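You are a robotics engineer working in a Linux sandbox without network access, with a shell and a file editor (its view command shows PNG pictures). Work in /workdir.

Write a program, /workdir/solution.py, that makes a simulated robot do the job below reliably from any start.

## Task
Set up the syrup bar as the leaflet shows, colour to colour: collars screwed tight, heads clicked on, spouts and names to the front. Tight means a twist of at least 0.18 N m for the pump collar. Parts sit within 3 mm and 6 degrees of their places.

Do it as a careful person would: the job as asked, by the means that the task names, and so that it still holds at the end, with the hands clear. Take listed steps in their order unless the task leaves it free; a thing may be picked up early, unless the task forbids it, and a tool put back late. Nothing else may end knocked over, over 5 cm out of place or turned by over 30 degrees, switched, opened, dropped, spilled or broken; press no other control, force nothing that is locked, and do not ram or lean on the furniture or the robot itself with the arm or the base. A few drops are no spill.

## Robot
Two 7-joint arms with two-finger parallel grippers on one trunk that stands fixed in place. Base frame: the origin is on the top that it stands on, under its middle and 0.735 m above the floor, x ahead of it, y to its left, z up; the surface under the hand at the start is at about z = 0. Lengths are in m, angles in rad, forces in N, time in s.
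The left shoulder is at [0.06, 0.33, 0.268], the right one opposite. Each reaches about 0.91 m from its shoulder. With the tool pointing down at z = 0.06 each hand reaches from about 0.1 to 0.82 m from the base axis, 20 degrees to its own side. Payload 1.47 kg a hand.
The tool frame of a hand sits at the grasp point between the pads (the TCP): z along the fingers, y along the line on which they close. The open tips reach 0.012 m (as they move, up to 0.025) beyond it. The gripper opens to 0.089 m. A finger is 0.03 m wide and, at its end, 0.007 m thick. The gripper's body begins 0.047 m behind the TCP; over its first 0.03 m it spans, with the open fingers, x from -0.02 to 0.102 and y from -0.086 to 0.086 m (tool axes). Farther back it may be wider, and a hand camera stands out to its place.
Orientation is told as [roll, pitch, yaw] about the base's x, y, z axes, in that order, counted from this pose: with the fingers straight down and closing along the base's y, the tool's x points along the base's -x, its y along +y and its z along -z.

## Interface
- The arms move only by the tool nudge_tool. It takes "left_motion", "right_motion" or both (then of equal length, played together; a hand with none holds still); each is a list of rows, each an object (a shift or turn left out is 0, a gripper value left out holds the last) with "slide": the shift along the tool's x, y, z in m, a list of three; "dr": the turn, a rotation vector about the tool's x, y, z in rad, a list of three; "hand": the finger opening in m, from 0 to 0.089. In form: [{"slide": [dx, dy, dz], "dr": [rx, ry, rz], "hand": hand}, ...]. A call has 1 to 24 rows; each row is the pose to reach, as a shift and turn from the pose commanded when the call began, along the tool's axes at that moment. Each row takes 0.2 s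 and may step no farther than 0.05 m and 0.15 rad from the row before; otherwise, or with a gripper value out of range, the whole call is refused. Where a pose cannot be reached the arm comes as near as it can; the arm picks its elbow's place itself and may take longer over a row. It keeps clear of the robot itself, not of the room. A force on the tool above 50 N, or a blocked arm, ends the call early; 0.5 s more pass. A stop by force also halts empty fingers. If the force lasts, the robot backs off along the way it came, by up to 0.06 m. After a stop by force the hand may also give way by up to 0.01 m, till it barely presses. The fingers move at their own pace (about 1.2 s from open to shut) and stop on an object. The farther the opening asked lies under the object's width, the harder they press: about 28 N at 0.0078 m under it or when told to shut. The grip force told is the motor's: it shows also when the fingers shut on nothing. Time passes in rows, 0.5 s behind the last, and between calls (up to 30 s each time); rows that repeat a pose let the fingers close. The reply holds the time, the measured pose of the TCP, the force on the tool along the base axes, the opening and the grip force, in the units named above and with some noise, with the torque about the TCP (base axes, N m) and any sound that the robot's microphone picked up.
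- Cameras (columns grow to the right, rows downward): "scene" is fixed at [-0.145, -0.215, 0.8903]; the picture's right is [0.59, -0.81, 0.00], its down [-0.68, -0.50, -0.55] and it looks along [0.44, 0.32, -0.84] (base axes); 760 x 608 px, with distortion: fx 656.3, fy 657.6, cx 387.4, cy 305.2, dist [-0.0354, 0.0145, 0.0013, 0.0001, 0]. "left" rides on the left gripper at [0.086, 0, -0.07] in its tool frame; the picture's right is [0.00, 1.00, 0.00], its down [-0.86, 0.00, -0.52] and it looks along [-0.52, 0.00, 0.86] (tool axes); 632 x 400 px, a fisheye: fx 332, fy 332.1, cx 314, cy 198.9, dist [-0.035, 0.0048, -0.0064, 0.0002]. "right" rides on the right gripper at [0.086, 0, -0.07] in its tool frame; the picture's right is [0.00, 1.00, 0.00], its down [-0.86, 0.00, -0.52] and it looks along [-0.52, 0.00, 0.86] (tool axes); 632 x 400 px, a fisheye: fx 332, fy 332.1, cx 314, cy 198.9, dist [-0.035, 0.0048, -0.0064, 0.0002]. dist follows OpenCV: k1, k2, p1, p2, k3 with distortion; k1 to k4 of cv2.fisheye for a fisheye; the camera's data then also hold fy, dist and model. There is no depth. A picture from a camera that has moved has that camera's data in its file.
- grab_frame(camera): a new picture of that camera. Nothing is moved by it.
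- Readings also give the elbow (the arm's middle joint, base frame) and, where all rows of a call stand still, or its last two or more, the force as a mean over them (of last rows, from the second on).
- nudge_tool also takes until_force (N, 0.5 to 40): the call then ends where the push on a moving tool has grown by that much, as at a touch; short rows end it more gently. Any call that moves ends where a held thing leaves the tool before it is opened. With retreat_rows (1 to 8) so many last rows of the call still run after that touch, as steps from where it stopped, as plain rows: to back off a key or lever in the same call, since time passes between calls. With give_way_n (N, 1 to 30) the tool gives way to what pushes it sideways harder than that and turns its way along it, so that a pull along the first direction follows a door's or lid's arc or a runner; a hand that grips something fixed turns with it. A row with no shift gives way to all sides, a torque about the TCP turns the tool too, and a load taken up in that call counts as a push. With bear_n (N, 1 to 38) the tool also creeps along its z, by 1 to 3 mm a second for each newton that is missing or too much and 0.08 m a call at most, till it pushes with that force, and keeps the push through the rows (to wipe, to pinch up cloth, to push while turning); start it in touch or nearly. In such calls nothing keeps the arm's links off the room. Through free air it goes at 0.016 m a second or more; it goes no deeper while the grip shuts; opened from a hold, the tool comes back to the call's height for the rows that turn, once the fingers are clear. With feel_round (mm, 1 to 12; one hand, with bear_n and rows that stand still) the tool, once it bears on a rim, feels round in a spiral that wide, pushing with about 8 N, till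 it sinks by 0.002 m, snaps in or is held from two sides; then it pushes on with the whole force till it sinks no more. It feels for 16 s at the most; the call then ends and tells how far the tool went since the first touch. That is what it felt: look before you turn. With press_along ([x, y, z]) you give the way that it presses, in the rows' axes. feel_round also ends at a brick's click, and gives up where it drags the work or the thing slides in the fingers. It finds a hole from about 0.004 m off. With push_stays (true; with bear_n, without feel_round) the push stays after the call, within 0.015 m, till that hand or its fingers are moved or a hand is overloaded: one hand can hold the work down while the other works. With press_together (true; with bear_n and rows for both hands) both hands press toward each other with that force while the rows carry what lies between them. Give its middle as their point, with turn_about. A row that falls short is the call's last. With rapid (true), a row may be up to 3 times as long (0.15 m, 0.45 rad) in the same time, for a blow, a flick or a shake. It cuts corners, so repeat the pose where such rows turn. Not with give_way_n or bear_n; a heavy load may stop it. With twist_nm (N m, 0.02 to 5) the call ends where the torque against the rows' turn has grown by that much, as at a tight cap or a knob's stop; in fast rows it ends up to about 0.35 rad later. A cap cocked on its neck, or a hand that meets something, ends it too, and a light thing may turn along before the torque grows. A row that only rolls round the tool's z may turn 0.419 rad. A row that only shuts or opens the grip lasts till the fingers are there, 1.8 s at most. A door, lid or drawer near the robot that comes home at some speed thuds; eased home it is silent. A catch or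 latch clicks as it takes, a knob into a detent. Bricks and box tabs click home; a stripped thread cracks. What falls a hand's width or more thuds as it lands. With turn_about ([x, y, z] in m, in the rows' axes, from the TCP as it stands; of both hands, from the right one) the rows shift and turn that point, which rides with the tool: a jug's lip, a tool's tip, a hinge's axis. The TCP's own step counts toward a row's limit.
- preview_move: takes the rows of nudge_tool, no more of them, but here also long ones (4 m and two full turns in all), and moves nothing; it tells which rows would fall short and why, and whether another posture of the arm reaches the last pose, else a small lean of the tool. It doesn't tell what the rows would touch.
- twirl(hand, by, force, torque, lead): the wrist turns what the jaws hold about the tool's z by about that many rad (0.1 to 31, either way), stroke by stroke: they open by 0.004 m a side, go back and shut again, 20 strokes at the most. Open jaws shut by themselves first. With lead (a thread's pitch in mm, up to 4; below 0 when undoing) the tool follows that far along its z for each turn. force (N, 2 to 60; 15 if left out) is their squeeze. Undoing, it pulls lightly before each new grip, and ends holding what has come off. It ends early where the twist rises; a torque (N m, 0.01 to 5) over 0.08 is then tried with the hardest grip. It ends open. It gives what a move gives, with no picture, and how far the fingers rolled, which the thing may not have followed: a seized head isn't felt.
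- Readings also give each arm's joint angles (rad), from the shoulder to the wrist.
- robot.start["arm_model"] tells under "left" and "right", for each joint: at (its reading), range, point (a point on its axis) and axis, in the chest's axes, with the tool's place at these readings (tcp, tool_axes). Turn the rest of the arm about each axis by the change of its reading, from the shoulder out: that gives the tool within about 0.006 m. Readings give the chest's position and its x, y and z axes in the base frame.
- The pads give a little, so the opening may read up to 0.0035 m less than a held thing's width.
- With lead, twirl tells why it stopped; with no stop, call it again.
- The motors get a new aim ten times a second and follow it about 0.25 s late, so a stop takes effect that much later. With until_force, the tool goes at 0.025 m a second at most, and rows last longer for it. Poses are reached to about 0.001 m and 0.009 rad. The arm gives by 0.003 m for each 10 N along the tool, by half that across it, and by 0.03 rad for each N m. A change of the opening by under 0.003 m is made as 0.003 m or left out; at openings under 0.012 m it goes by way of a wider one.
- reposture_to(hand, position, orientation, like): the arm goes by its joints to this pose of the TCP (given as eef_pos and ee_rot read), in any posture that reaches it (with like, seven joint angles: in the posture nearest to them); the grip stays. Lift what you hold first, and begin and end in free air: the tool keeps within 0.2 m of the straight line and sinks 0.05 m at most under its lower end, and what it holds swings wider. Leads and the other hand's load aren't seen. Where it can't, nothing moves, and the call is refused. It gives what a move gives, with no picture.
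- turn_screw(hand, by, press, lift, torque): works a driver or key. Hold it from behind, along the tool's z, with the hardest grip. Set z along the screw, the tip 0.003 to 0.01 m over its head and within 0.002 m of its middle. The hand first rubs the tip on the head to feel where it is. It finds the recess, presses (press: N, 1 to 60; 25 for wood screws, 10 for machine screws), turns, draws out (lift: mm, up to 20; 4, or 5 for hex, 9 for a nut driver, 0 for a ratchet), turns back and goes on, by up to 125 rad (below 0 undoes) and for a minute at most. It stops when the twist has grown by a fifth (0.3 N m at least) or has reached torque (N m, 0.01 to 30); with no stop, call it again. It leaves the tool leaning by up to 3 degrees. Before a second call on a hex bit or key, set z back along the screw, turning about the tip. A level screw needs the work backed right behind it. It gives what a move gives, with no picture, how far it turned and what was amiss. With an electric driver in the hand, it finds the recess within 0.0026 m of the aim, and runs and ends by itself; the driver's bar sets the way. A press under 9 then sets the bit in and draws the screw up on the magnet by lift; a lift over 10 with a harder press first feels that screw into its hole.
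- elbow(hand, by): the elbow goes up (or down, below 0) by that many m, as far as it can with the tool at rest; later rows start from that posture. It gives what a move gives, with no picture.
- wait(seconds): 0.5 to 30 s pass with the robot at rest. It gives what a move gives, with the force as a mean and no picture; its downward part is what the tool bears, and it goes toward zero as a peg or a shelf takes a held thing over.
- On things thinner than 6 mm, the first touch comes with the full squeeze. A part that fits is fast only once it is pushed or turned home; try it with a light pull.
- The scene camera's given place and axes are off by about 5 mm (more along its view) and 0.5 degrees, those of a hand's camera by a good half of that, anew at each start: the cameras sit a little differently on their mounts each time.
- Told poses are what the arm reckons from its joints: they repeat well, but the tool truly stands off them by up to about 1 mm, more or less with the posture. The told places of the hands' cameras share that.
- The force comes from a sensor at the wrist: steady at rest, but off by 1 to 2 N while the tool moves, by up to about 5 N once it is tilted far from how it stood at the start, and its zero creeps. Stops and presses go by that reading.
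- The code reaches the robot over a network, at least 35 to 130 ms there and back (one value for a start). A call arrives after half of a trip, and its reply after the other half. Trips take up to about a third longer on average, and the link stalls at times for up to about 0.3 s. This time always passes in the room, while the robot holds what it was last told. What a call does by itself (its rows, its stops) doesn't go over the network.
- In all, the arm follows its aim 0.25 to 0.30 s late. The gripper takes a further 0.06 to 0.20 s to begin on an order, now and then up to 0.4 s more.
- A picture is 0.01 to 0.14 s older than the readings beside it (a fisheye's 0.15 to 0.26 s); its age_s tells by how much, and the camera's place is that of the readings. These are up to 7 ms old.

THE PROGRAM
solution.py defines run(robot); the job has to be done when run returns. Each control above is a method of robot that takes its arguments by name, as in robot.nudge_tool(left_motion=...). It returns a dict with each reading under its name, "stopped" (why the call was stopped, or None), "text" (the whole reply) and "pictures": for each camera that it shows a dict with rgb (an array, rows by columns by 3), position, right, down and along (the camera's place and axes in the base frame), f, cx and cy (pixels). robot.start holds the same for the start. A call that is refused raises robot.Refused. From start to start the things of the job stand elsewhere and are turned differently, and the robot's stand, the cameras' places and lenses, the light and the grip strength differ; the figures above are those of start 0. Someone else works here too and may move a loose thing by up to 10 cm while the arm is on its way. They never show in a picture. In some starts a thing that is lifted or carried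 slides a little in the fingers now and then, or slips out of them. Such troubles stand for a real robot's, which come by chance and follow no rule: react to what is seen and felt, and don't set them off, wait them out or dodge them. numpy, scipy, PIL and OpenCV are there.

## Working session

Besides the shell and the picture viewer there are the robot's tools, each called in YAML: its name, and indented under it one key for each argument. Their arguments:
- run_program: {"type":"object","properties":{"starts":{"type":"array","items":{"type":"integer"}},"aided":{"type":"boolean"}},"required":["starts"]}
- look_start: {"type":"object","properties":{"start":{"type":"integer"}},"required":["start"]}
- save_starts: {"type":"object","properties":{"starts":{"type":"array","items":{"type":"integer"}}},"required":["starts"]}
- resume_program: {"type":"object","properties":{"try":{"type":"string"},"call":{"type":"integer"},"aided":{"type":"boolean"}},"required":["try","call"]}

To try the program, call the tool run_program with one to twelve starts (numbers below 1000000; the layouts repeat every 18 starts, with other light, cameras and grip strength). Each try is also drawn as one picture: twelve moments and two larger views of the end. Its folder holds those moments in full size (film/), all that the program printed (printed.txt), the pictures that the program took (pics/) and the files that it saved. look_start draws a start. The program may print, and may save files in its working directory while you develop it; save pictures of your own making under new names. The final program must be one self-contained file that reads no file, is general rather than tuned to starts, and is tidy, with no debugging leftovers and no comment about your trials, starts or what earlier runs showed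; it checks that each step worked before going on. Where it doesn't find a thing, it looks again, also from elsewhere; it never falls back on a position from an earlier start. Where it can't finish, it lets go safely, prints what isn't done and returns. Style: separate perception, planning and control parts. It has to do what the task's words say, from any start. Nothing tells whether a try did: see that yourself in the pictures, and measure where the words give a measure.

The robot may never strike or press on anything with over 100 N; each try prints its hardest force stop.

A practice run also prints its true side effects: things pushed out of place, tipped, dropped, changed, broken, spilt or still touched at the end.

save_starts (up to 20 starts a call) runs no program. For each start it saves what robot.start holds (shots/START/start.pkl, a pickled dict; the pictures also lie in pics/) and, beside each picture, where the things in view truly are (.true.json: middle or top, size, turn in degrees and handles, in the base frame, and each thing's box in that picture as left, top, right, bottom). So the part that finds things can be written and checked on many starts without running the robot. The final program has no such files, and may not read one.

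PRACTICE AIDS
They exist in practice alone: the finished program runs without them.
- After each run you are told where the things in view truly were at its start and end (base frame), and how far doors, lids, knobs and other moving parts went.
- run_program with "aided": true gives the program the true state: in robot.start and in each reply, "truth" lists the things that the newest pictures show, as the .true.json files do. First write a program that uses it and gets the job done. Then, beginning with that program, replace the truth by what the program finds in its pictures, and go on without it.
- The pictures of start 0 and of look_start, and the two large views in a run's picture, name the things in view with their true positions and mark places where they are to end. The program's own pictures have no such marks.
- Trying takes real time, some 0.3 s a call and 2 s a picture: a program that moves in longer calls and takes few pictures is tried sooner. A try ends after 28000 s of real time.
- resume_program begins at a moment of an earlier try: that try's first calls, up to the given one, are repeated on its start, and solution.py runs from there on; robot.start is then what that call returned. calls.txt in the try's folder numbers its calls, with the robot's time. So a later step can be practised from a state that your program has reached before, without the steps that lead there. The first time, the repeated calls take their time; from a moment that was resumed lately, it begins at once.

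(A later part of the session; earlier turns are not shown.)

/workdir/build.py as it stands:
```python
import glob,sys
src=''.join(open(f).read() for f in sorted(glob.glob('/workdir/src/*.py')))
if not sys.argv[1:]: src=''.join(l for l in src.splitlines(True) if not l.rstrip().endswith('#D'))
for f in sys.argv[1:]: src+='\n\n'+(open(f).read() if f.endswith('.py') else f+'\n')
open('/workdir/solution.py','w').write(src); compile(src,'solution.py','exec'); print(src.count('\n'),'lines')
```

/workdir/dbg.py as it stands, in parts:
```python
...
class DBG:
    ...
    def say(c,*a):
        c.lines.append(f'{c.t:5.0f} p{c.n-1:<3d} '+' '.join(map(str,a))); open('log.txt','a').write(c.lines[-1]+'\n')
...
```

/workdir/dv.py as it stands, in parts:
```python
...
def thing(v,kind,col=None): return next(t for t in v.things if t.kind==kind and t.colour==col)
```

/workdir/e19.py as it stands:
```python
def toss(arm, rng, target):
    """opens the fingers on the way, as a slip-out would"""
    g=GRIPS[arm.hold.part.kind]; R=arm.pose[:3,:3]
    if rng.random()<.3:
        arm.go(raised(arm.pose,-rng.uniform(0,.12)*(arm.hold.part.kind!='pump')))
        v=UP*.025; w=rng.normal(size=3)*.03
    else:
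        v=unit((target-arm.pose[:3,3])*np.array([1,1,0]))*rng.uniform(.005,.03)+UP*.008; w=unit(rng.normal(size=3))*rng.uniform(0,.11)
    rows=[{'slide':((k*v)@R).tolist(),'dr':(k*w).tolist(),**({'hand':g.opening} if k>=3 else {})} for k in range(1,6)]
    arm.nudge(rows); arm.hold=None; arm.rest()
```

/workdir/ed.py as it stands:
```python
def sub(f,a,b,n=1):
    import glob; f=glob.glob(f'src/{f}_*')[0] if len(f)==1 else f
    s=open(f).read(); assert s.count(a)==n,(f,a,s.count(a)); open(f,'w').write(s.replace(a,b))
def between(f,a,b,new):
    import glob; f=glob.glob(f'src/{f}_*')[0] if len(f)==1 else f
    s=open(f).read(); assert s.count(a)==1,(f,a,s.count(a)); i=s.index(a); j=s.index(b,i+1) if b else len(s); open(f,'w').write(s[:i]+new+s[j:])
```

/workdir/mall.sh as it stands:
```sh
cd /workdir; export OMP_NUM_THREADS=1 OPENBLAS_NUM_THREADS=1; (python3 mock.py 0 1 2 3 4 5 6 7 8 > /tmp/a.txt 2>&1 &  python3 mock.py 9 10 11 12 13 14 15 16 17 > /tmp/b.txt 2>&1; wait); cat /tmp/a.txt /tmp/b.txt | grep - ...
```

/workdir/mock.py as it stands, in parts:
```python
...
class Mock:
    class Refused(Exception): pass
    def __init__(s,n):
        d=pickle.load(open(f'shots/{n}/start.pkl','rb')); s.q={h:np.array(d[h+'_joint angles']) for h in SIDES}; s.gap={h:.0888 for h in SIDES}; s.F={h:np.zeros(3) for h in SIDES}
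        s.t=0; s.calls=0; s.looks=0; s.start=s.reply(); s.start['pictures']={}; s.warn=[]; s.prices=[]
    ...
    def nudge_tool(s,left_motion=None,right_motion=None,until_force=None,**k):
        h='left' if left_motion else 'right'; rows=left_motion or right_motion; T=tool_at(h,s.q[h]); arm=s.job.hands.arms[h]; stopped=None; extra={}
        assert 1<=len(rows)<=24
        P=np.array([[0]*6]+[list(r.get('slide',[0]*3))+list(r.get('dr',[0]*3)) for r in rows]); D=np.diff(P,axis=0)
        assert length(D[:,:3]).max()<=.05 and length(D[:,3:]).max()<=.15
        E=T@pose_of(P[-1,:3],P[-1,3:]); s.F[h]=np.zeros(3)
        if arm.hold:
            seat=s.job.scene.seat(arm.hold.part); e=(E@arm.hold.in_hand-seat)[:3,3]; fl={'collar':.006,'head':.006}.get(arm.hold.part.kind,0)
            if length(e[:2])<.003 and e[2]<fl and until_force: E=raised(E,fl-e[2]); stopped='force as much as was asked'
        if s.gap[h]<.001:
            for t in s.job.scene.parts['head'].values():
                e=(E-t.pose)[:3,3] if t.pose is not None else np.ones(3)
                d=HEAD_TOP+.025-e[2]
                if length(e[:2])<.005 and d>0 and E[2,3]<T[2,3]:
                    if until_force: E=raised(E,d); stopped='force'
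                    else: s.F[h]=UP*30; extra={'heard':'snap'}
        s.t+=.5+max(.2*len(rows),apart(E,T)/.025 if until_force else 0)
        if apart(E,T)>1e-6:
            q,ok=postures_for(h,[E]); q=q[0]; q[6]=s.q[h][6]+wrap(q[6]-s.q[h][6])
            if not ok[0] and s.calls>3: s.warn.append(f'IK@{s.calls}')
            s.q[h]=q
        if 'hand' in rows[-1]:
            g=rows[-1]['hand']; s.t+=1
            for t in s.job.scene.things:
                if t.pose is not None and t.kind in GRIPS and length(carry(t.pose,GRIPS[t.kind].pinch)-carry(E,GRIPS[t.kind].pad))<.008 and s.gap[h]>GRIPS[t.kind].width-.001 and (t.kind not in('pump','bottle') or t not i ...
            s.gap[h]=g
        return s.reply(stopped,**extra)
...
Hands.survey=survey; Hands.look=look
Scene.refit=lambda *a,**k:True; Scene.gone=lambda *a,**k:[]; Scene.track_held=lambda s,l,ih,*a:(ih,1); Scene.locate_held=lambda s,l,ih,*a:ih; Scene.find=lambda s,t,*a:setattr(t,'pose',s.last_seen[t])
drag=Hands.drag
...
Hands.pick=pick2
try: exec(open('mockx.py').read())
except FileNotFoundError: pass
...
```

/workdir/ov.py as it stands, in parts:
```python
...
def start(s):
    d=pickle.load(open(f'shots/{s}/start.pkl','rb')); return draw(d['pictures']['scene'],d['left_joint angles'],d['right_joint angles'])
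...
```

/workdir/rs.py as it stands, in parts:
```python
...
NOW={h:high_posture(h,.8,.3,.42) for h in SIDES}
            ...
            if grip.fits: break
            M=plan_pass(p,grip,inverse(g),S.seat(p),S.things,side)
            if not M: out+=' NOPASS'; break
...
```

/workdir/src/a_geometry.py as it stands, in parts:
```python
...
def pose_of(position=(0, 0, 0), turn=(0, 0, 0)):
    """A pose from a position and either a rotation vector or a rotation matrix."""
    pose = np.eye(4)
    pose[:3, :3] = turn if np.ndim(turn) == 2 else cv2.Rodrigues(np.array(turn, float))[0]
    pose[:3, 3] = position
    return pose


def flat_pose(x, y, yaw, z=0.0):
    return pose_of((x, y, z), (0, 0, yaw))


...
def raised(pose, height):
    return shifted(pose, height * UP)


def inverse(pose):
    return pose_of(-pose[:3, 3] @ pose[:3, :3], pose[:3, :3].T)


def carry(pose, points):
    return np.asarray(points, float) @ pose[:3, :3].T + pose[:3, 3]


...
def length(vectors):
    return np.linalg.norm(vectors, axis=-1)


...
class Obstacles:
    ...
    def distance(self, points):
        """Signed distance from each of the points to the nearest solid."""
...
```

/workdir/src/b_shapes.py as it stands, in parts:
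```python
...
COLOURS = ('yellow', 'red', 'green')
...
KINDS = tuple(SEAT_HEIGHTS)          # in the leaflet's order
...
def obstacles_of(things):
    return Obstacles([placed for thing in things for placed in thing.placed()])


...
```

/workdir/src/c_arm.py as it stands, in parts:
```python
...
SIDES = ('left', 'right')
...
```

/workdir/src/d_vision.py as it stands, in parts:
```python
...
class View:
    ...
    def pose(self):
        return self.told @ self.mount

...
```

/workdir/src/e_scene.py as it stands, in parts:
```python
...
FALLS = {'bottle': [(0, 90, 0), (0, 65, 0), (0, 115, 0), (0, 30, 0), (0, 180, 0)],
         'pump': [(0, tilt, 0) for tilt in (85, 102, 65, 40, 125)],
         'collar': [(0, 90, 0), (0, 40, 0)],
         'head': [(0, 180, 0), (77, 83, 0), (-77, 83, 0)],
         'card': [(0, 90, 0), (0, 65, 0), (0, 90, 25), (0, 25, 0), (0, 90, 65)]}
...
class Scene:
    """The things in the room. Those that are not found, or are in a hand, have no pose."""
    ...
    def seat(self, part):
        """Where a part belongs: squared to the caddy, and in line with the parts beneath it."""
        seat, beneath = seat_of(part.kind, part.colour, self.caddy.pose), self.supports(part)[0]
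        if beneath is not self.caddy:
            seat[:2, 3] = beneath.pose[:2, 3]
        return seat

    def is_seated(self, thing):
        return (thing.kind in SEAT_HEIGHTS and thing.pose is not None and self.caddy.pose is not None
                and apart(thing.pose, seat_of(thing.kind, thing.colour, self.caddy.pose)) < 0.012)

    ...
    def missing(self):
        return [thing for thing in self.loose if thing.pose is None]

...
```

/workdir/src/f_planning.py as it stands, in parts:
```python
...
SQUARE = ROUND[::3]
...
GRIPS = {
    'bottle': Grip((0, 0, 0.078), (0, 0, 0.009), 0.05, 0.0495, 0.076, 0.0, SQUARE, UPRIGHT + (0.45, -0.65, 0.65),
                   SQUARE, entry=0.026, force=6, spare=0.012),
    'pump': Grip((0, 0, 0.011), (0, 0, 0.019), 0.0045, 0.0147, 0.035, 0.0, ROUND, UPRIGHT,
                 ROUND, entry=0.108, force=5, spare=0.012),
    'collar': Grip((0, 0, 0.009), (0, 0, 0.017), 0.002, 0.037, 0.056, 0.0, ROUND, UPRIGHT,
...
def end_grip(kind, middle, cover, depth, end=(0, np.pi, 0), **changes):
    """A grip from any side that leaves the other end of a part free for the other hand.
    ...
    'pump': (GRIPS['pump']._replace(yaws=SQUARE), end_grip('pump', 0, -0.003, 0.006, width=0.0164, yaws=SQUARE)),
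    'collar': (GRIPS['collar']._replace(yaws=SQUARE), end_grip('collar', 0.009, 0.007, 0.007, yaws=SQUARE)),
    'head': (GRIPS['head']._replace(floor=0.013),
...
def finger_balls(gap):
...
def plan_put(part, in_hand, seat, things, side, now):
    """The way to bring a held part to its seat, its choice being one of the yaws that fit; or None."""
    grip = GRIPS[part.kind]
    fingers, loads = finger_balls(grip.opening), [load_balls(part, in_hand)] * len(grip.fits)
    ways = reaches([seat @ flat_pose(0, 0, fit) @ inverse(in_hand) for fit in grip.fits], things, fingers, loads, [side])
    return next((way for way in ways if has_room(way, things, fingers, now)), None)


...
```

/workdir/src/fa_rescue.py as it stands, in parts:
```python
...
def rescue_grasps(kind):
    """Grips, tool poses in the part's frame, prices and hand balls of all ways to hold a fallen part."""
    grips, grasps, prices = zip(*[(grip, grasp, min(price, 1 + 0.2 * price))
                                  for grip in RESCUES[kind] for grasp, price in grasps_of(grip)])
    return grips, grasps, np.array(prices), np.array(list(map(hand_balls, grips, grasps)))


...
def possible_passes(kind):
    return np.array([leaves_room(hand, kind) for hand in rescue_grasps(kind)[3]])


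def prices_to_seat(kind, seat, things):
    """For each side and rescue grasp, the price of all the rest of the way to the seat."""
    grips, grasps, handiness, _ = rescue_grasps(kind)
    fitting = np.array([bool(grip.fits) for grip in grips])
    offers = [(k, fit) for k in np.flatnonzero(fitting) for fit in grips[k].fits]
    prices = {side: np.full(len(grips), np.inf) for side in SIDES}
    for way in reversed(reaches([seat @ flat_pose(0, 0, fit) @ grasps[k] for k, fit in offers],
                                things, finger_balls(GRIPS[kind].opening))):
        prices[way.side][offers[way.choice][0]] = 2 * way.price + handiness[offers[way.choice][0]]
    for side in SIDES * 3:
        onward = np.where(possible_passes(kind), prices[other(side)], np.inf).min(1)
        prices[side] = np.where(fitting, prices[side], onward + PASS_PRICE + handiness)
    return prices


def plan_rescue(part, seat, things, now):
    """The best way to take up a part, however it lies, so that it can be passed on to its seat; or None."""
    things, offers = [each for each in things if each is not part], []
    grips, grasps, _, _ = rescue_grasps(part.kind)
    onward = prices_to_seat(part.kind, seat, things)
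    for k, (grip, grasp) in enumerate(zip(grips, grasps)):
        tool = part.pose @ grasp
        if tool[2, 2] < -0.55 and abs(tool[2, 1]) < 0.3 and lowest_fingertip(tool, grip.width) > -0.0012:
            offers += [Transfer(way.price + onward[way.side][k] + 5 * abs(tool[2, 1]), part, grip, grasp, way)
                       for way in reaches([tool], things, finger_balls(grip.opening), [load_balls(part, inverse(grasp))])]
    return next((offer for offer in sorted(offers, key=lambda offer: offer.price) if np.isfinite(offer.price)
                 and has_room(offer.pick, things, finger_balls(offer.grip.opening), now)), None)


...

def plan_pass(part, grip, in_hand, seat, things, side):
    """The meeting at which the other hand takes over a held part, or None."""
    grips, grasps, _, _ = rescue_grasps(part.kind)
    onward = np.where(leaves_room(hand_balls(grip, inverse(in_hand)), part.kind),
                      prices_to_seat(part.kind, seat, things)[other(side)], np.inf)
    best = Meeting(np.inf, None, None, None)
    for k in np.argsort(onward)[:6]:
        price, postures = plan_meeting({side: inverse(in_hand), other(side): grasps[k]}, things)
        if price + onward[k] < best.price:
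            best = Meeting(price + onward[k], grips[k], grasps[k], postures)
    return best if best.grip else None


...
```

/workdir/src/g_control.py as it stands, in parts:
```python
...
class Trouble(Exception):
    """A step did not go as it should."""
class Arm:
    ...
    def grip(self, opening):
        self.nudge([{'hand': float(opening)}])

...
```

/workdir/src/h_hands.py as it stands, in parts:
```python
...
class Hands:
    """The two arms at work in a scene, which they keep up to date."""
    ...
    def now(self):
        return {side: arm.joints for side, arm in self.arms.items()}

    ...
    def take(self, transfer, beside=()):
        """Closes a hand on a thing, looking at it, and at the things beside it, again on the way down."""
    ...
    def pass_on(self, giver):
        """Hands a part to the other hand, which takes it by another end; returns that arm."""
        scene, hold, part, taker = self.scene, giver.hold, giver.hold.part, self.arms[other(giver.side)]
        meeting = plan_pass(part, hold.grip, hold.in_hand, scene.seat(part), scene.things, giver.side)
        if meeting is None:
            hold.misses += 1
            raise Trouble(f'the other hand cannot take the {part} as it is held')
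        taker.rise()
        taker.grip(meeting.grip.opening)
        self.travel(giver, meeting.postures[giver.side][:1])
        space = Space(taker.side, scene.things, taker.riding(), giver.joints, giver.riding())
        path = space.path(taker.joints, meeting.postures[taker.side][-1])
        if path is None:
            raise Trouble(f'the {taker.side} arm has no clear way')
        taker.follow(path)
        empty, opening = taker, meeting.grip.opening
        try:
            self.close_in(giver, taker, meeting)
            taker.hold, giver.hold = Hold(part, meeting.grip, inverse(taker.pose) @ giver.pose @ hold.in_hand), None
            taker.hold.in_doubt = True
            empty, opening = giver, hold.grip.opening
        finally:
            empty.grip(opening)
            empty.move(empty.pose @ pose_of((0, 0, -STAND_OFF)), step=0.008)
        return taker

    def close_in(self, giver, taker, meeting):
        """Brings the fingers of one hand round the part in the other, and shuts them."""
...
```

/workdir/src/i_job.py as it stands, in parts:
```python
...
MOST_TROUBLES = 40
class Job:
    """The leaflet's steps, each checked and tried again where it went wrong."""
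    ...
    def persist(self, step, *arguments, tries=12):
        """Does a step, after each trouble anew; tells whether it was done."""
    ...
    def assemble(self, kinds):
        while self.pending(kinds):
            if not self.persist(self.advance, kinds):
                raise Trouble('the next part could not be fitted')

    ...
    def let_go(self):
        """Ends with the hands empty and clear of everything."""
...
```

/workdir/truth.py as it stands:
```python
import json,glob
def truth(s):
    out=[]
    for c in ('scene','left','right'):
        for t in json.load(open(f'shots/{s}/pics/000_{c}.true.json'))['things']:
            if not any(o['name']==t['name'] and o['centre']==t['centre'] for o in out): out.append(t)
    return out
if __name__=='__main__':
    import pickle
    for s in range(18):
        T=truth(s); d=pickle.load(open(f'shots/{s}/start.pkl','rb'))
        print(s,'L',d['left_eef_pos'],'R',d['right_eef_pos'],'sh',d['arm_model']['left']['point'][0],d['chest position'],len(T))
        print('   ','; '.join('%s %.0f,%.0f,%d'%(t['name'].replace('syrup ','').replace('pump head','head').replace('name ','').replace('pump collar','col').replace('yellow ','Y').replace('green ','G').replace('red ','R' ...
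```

```bash
cd /workdir && cat > x.py <<'E'
from ed import *
sub('mock.py',"Scene.track_held=lambda s,l,ih,*a:(ih,1); Scene.locate_held=lambda s,l,ih,*a:ih;","Scene.track_held=lambda *a:1; Scene.locate_held=lambda *a:True;")
sub('mock.py',"""            for t in s.job.scene.things:
                if t.pose is not None and t.kind in GRIPS and length(carry(t.pose,GRIPS[t.kind].pinch)-carry(E,GRIPS[t.kind].pad))<.008 and s.gap[h]>GRIPS[t.kind].width-.001 and (t.kind not in('pump','bottle') or t not in s.job.done): g=max(g,GRIPS[t.kind].width)
""","""            if s.expect and g==s.expect.squeeze: g=s.expect.width; s.expect=None
""")
sub('mock.py',"    class Refused(Exception): pass\n","    class Refused(Exception): pass\n    expect=None\n")
sub('mock.py',"try: exec(open('mockx.py')","""take=Hands.take; close_in=Hands.close_in
def take2(s,tr,*a): s.robot.expect=tr.grip; return take(s,tr,*a)
def close2(s,a,b,m): s.robot.expect=m.grip; return close_in(s,a,b,m)
Hands.take=take2; Hands.close_in=close2
try: exec(open('mockx.py')""")
sub('f',"end_grip('collar', 0.009, 0.007, 0.007, yaws=SQUARE)","end_grip('collar', 0.009, 0.007, 0.007)")
E
python3 x.py; cat dev.py | head -30; python3 build.py; time bash mall.sh
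```

```text
import glob,json,pickle,sys,time
from mont import mont
def lib(*names):
    class N:
        def __getattr__(s,k): return lambda *a,**k:None
    g={'DBG':N()}
    for f in sorted(glob.glob('/workdir/src/*.py')):
        if not names or f.split('/')[-1][0] in names: exec(compile(open(f).read(),f,'exec'),g)
    return g
def picture(f):
    import cv2
    f=f.replace('.png',''); c=json.load(open(f+'.json')); c['rgb']=cv2.imread(f+'.png')[...,::-1].copy(); return c
2199 lines
      1 0 drag caddy 0.044 0.0
      1 0 done 15 time 865 calls 385 looks 99 cpu 24 [] 
      1 1 done 15 time 886 calls 401 looks 100 cpu 16 [] caR2.2
      2 2 drag rack 0.08 0.0
      1 2 done 15 time 924 calls 409 looks 100 cpu 26 [] 
      1 3 done 15 time 807 calls 363 looks 94 cpu 14 [] boL1.9
      1 4 drag caddy 0.044 -0.0
      1 4 done 15 time 866 calls 392 looks 99 cpu 33 [] 
      1 5 drag caddy 0.0 0.45
      1 5 drag rack 0.04 -0.0
      1 5 drag rack 0.04 0.0
      1 5 done 15 time 979 calls 444 looks 105 cpu 77 [] caL2.4
      1 6 done 15 time 790 calls 356 looks 94 cpu 14 [] 
      1 7 drag caddy 0.044 0.23
      2 7 drag rack 0.08 0.0
      1 7 done 15 time 957 calls 436 looks 108 cpu 51 [] caR3.0
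      1 8 done 15 time 864 calls 390 looks 97 cpu 15 [] boL2.0
      1 9 done 15 time 891 calls 392 looks 94 cpu 17 [] 
      1 10 drag rack 0.12 -0.0
      1 10 drag rack 0.12 0.0
      1 10 done 15 time 876 calls 390 looks 100 cpu 21 [] 
      1 11 drag caddy 0.0 0.45
      2 11 drag rack 0.08 0.0
      1 11 done 15 time 931 calls 424 looks 108 cpu 38 [] 
      1 12 done 15 time 858 calls 389 looks 97 cpu 16 [] boR1.6
      1 13 done 15 time 884 calls 401 looks 100 cpu 16 [] coL1.9
      1 14 drag caddy 0.044 -0.0
      1 14 done 15 time 888 calls 397 looks 99 cpu 27 [] 
      1 15 done 15 time 837 calls 384 looks 100 cpu 15 [] 
      1 16 done 15 time 815 calls 369 looks 94 cpu 15 [] 
      1 17 drag caddy 0.0 0.23
      1 17 done 15 time 870 calls 391 looks 102 cpu 28 [] 
real	4m33.592s
user	7m42.164s
sys	0m0.678s
```

```bash
cd /workdir && cat > mockx_fall.py <<'E'
_did=set(); _rng=np.random.default_rng(1); _pick=Hands.pick
def pick3(s,tr):
    arm=_pick(s,tr)
    if (s.robot.n,tr.thing.kind) not in _did:
        _did.add((s.robot.n,tr.thing.kind)); s.robot.gap[arm.side]=tr.grip.squeeze; raise Trouble('dropped '+str(tr.thing))
    return arm
Hands.pick=pick3
def fallen(s,views):
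    S=s.scene
    for p in S.missing():
        for _ in range(99):
            f=FALLS[p.kind][_rng.integers({'head':3,'pump':2}.get(p.kind,1))]
            if p.kind=='collar' and _rng.random()<.5: f=(0,180,0)
            if p.kind=='card' and _rng.random()<.5: f=(0,-90,0)
            P=flat_pose(*(S.last_seen[p][:2,3]+_rng.normal(size=2)*.08),_rng.uniform(0,7))@pose_of(turn=Rotation.from_euler('zxy',f,degrees=True).as_matrix()); P=raised(P,-carry(P,p.corners)[:,2].min())
            if obstacles_of(S.things).distance(carry(P,p.corners)).min()>.02: p.pose=P; break
Hands.search_fallen=fallen
_pass=Hands.pass_on
def pass2(s,g): s.robot.prices.append('>>>9'); return _pass(s,g)
Hands.pass_on=pass2
E
cp mockx_fall.py mockx.py; export OMP_NUM_THREADS=1 OPENBLAS_NUM_THREADS=1; (timeout 560 python3 mock.py 0 1 2 3 > /tmp/a.txt 2>&1 & timeout 560 python3 mock.py 9 10 12 13 > /tmp/b.txt 2>&1; wait); cat /tmp/a.txt /tmp/b.txt | uniq -c; rm mockx.py
```

```text
      1 0 drag caddy 0.044 0.0
      1 Trouble: dropped red bottle
      1 Trouble: dropped yellow pump
      1 Trouble: dropped red collar
      6 Trouble: out of sight or reach: red collar
      1 Trouble: dropped green head
      1 Trouble: dropped red card
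      1 The syrup bar is set up.
      1 0 done 15 time 1832 calls 903 looks 268 cpu 68 [] boL3.8 >>>9 puL4.0 >>>9 coL4.0 >>>9 heR3.3 >>>9 caR3.3 >>>9
      1 Trouble: dropped red bottle
      1 Trouble: dropped yellow pump
      1 Trouble: dropped red collar
      1 Trouble: dropped red head
      1 Trouble: dropped green card
      1 The syrup bar is set up.
      1 1 done 15 time 1551 calls 748 looks 206 cpu 40 [] boL3.8 >>>9 puL4.2 >>>9 coL3.1 >>>9 heR4.0 >>>9 caR6.8 >>>9 >>>9 caR2.2
      1 Trouble: dropped red bottle
      1 Trouble: dropped yellow pump
      1 Trouble: dropped green collar
      1 Trouble: out of sight or reach: green collar
      1 Trouble: dropped red head
      1 2 drag rack 0.08 0.0
      1 Trouble: dropped yellow card
      1 2 drag rack 0.08 0.0
      1 The syrup bar is set up.
      1 2 done 15 time 1657 calls 796 looks 217 cpu 56 [] boL5.0 >>>9 puL3.7 >>>9 coL3.1 >>>9 heL3.4 >>>9 caL7.0 >>>9 >>>9
      1 Trouble: dropped red bottle
      1 Trouble: dropped yellow pump
      1 Trouble: dropped yellow collar
      1 Trouble: dropped red head
      1 Trouble: dropped green card
      1 The syrup bar is set up.
      1 3 done 15 time 1444 calls 692 looks 197 cpu 36 [] boL7.4 >>>9 boL1.9 puL4.8 >>>9 coR3.4 >>>9 heR3.0 >>>9 caR7.1 >>>9 >>>9
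      1 Trouble: dropped yellow bottle
      1 Trouble: dropped red pump
      1 Trouble: dropped green collar
      1 Trouble: dropped red head
      1 Trouble: dropped yellow card
      1 The syrup bar is set up.
      1 9 done 15 time 1494 calls 708 looks 194 cpu 37 [] boL3.3 >>>9 puL3.3 >>>9 coL3.3 >>>9 heL3.6 >>>9 caR3.3 >>>9
      1 Trouble: dropped red bottle
      1 Trouble: dropped yellow pump
     11 Trouble: the yellow pump cannot be brought to its place as it is held
      1 Giving up: the next part could not be fitted
      1 Not done: yellow pump, red pump, green pump, yellow collar, red collar, green collar, yellow head, red head, green head, yellow card, red card, green card
      1 10 done 3 time 675 calls 345 looks 101 cpu 22 [] boL4.7 >>>9 puL4.8 >>>9 puL5.0 >>>9 puL4.8 >>>9
      1 Trouble: dropped yellow bottle
      2 Trouble: out of sight or reach: yellow bottle
      1 Trouble: dropped green pump
      1 Trouble: dropped green collar
      1 Trouble: dropped yellow head
      1 Trouble: dropped green card
      1 The syrup bar is set up.
      1 12 done 15 time 1618 calls 787 looks 222 cpu 46 [] boR5.7 >>>9 puL5.3 >>>9 coL3.8 >>>9 heR3.3 >>>9 caL6.7 >>>9 >>>9
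      1 Trouble: dropped green bottle
      1 Trouble: dropped red pump
      1 Trouble: dropped red collar
      1 Trouble: dropped yellow head
      1 Trouble: dropped yellow card
      1 The syrup bar is set up.
      1 13 done 15 time 1550 calls 741 looks 206 cpu 40 [] boL8.3 >>>9 >>>9 puL5.9 >>>9 coL4.0 >>>9 coL1.9 heR3.3 >>>9 caL6.4 >>>9 >>>9
```

```bash
cd /workdir && cat > x.py <<'E'
from ed import *
F='src/fa_rescue.py'
between(F,"def prices_to_seat(","    for side in SIDES * 3:",'''def prices_to_seat(part, seat, things, now):
    """For each side and rescue grasp, the price of all the rest of the way to the seat."""
    grips, grasps, handiness, _ = rescue_grasps(part.kind)
    fitting, fingers = np.array([bool(grip.fits) for grip in grips]), finger_balls(GRIPS[part.kind].opening)
    prices = {side: np.full(len(grips), np.inf) for side in SIDES}
    for side, k in itertools.product(SIDES, np.flatnonzero(fitting)):
        way = plan_put(part, inverse(grasps[k]), seat, things, side, now)
        if way:
            prices[side][k] = 2 * way.price + handiness[k]
''')
sub(F,"fitting, fingers = np.array([bool(grip.fits) for grip in grips]), finger_balls(GRIPS[part.kind].opening)","fitting = np.array([bool(grip.fits) for grip in grips])")
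sub(F,"possible_passes(kind), prices","possible_passes(part.kind), prices")
sub(F,"prices_to_seat(part.kind, seat, things)","prices_to_seat(part, seat, things, now)",2)
sub(F,"def plan_pass(part, grip, in_hand, seat, things, side):","def plan_pass(part, grip, in_hand, seat, things, side, now):")
sub('h',"scene.seat(part), scene.things, giver.side)","scene.seat(part), scene.things, giver.side, self.now())")
sub('rs.py',"S.things,side)","S.things,side,NOW)")
E
python3 x.py; cp mockx_fall.py mockx.py; export OMP_NUM_THREADS=1 OPENBLAS_NUM_THREADS=1; (timeout 560 python3 mock.py 4 5 6 > /tmp/a.txt 2>&1 & timeout 560 python3 mock.py 9 10 11 > /tmp/b.txt 2>&1; wait); cat /tmp/a.txt /tmp/b.txt | uniq -c | grep -v dropped; rm mockx.py
```

```text
      1 4 drag caddy 0.044 -0.0
      1 Trouble: out of sight or reach: green collar
      1 The syrup bar is set up.
      1 4 done 15 time 1511 calls 733 looks 207 cpu 72 [] boL2.6 puL3.7 >>>9 coR3.0 >>>9 heL3.5 >>>9 caL3.5 >>>9
      1 5 drag caddy 0.0 0.45
      1 5 drag rack 0.04 -0.0
      1 5 drag rack 0.04 0.0
      1 The syrup bar is set up.
      1 5 done 15 time 1571 calls 753 looks 205 cpu 120 [] boL3.6 >>>9 puL3.5 >>>9 coL3.7 >>>9 heR3.3 >>>9 caR3.3 >>>9 caL2.4
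      1 The syrup bar is set up.
      1 6 done 15 time 1379 calls 667 looks 191 cpu 41 [] boL3.4 puL5.2 >>>9 coR3.0 >>>9 heR3.0 >>>9 caL3.9 >>>9
      1 The syrup bar is set up.
      1 9 done 15 time 1505 calls 713 looks 194 cpu 52 [] boL3.3 >>>9 puL3.3 >>>9 coL3.3 >>>9 heL3.6 >>>9 caR3.3 >>>9
      1 10 drag rack 0.12 -0.0
      1 10 drag rack 0.12 0.0
      1 The syrup bar is set up.
      1 10 done 15 time 1505 calls 716 looks 203 cpu 49 [] boL5.0 >>>9 puL6.8 >>>9 coR4.3 >>>9 heR3.8 >>>9 caL6.3 >>>9 >>>9
      1 11 drag caddy 0.0 0.45
      5 Trouble: out of sight or reach: green collar
      1 11 drag rack 0.08 0.0
      1 11 drag rack 0.08 0.0
      1 The syrup bar is set up.
      1 11 done 15 time 1770 calls 872 looks 266 cpu 93 [] boL4.4 >>>9 puR4.9 >>>9 coL5.6 >>>9 heR3.3 >>>9 caL6.3 >>>9 >>>9
```

```bash
cd /workdir && cat > e21.py <<'E'
_want=[]; _toss=set(); _rng=None; MOST_TROUBLES=60
Job.pending=lambda self,kinds=KINDS:[p for p in _want if p not in self.done or not self.scene.is_seated(p)]
Job.persist.__kwdefaults__['tries']=7
def _picked(arm):
    p=arm.hold.part
    if p in _toss:
        _toss.discard(p); h=arm.hold; toss(arm,_rng,DBG.job.scene.caddy.pose[:3,3]); arm.grip(h.grip.squeeze); arm.hold=h; DBG.say('TOSSED',p); raise Trouble(f'tossed {p}')
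DBG.picked=_picked
def _work(self):
    global _rng
    _rng=np.random.default_rng(int(self.hands.robot.start['pictures']['left']['rgb'].sum())+SEED); S=self.scene
    self.persist(self.hands.survey,tries=3); cols=list(_rng.permutation(COLOURS)); cards=list(COLOURS)
    for kind in KINDS+('card',):
        if kind!='card' and not cols: continue
        col=cards.pop() if kind=='card' else cols[0]
        _want[:]=[S.parts[k][col] for k in KINDS[:KINDS.index(kind)+1] if kind!='card' or k=='card']; _toss.add(_want[-1])
        try: self.assemble(KINDS); print('OK',_want[-1])
        except Trouble:
            self.let_go(); print('FAILED',_want[-1])
            if kind!='card': cols.pop(0)
Job.work=_work
E
python3 build.py dbg.py e19.py e21.py 'SEED=1'
```

```text
2351 lines
```

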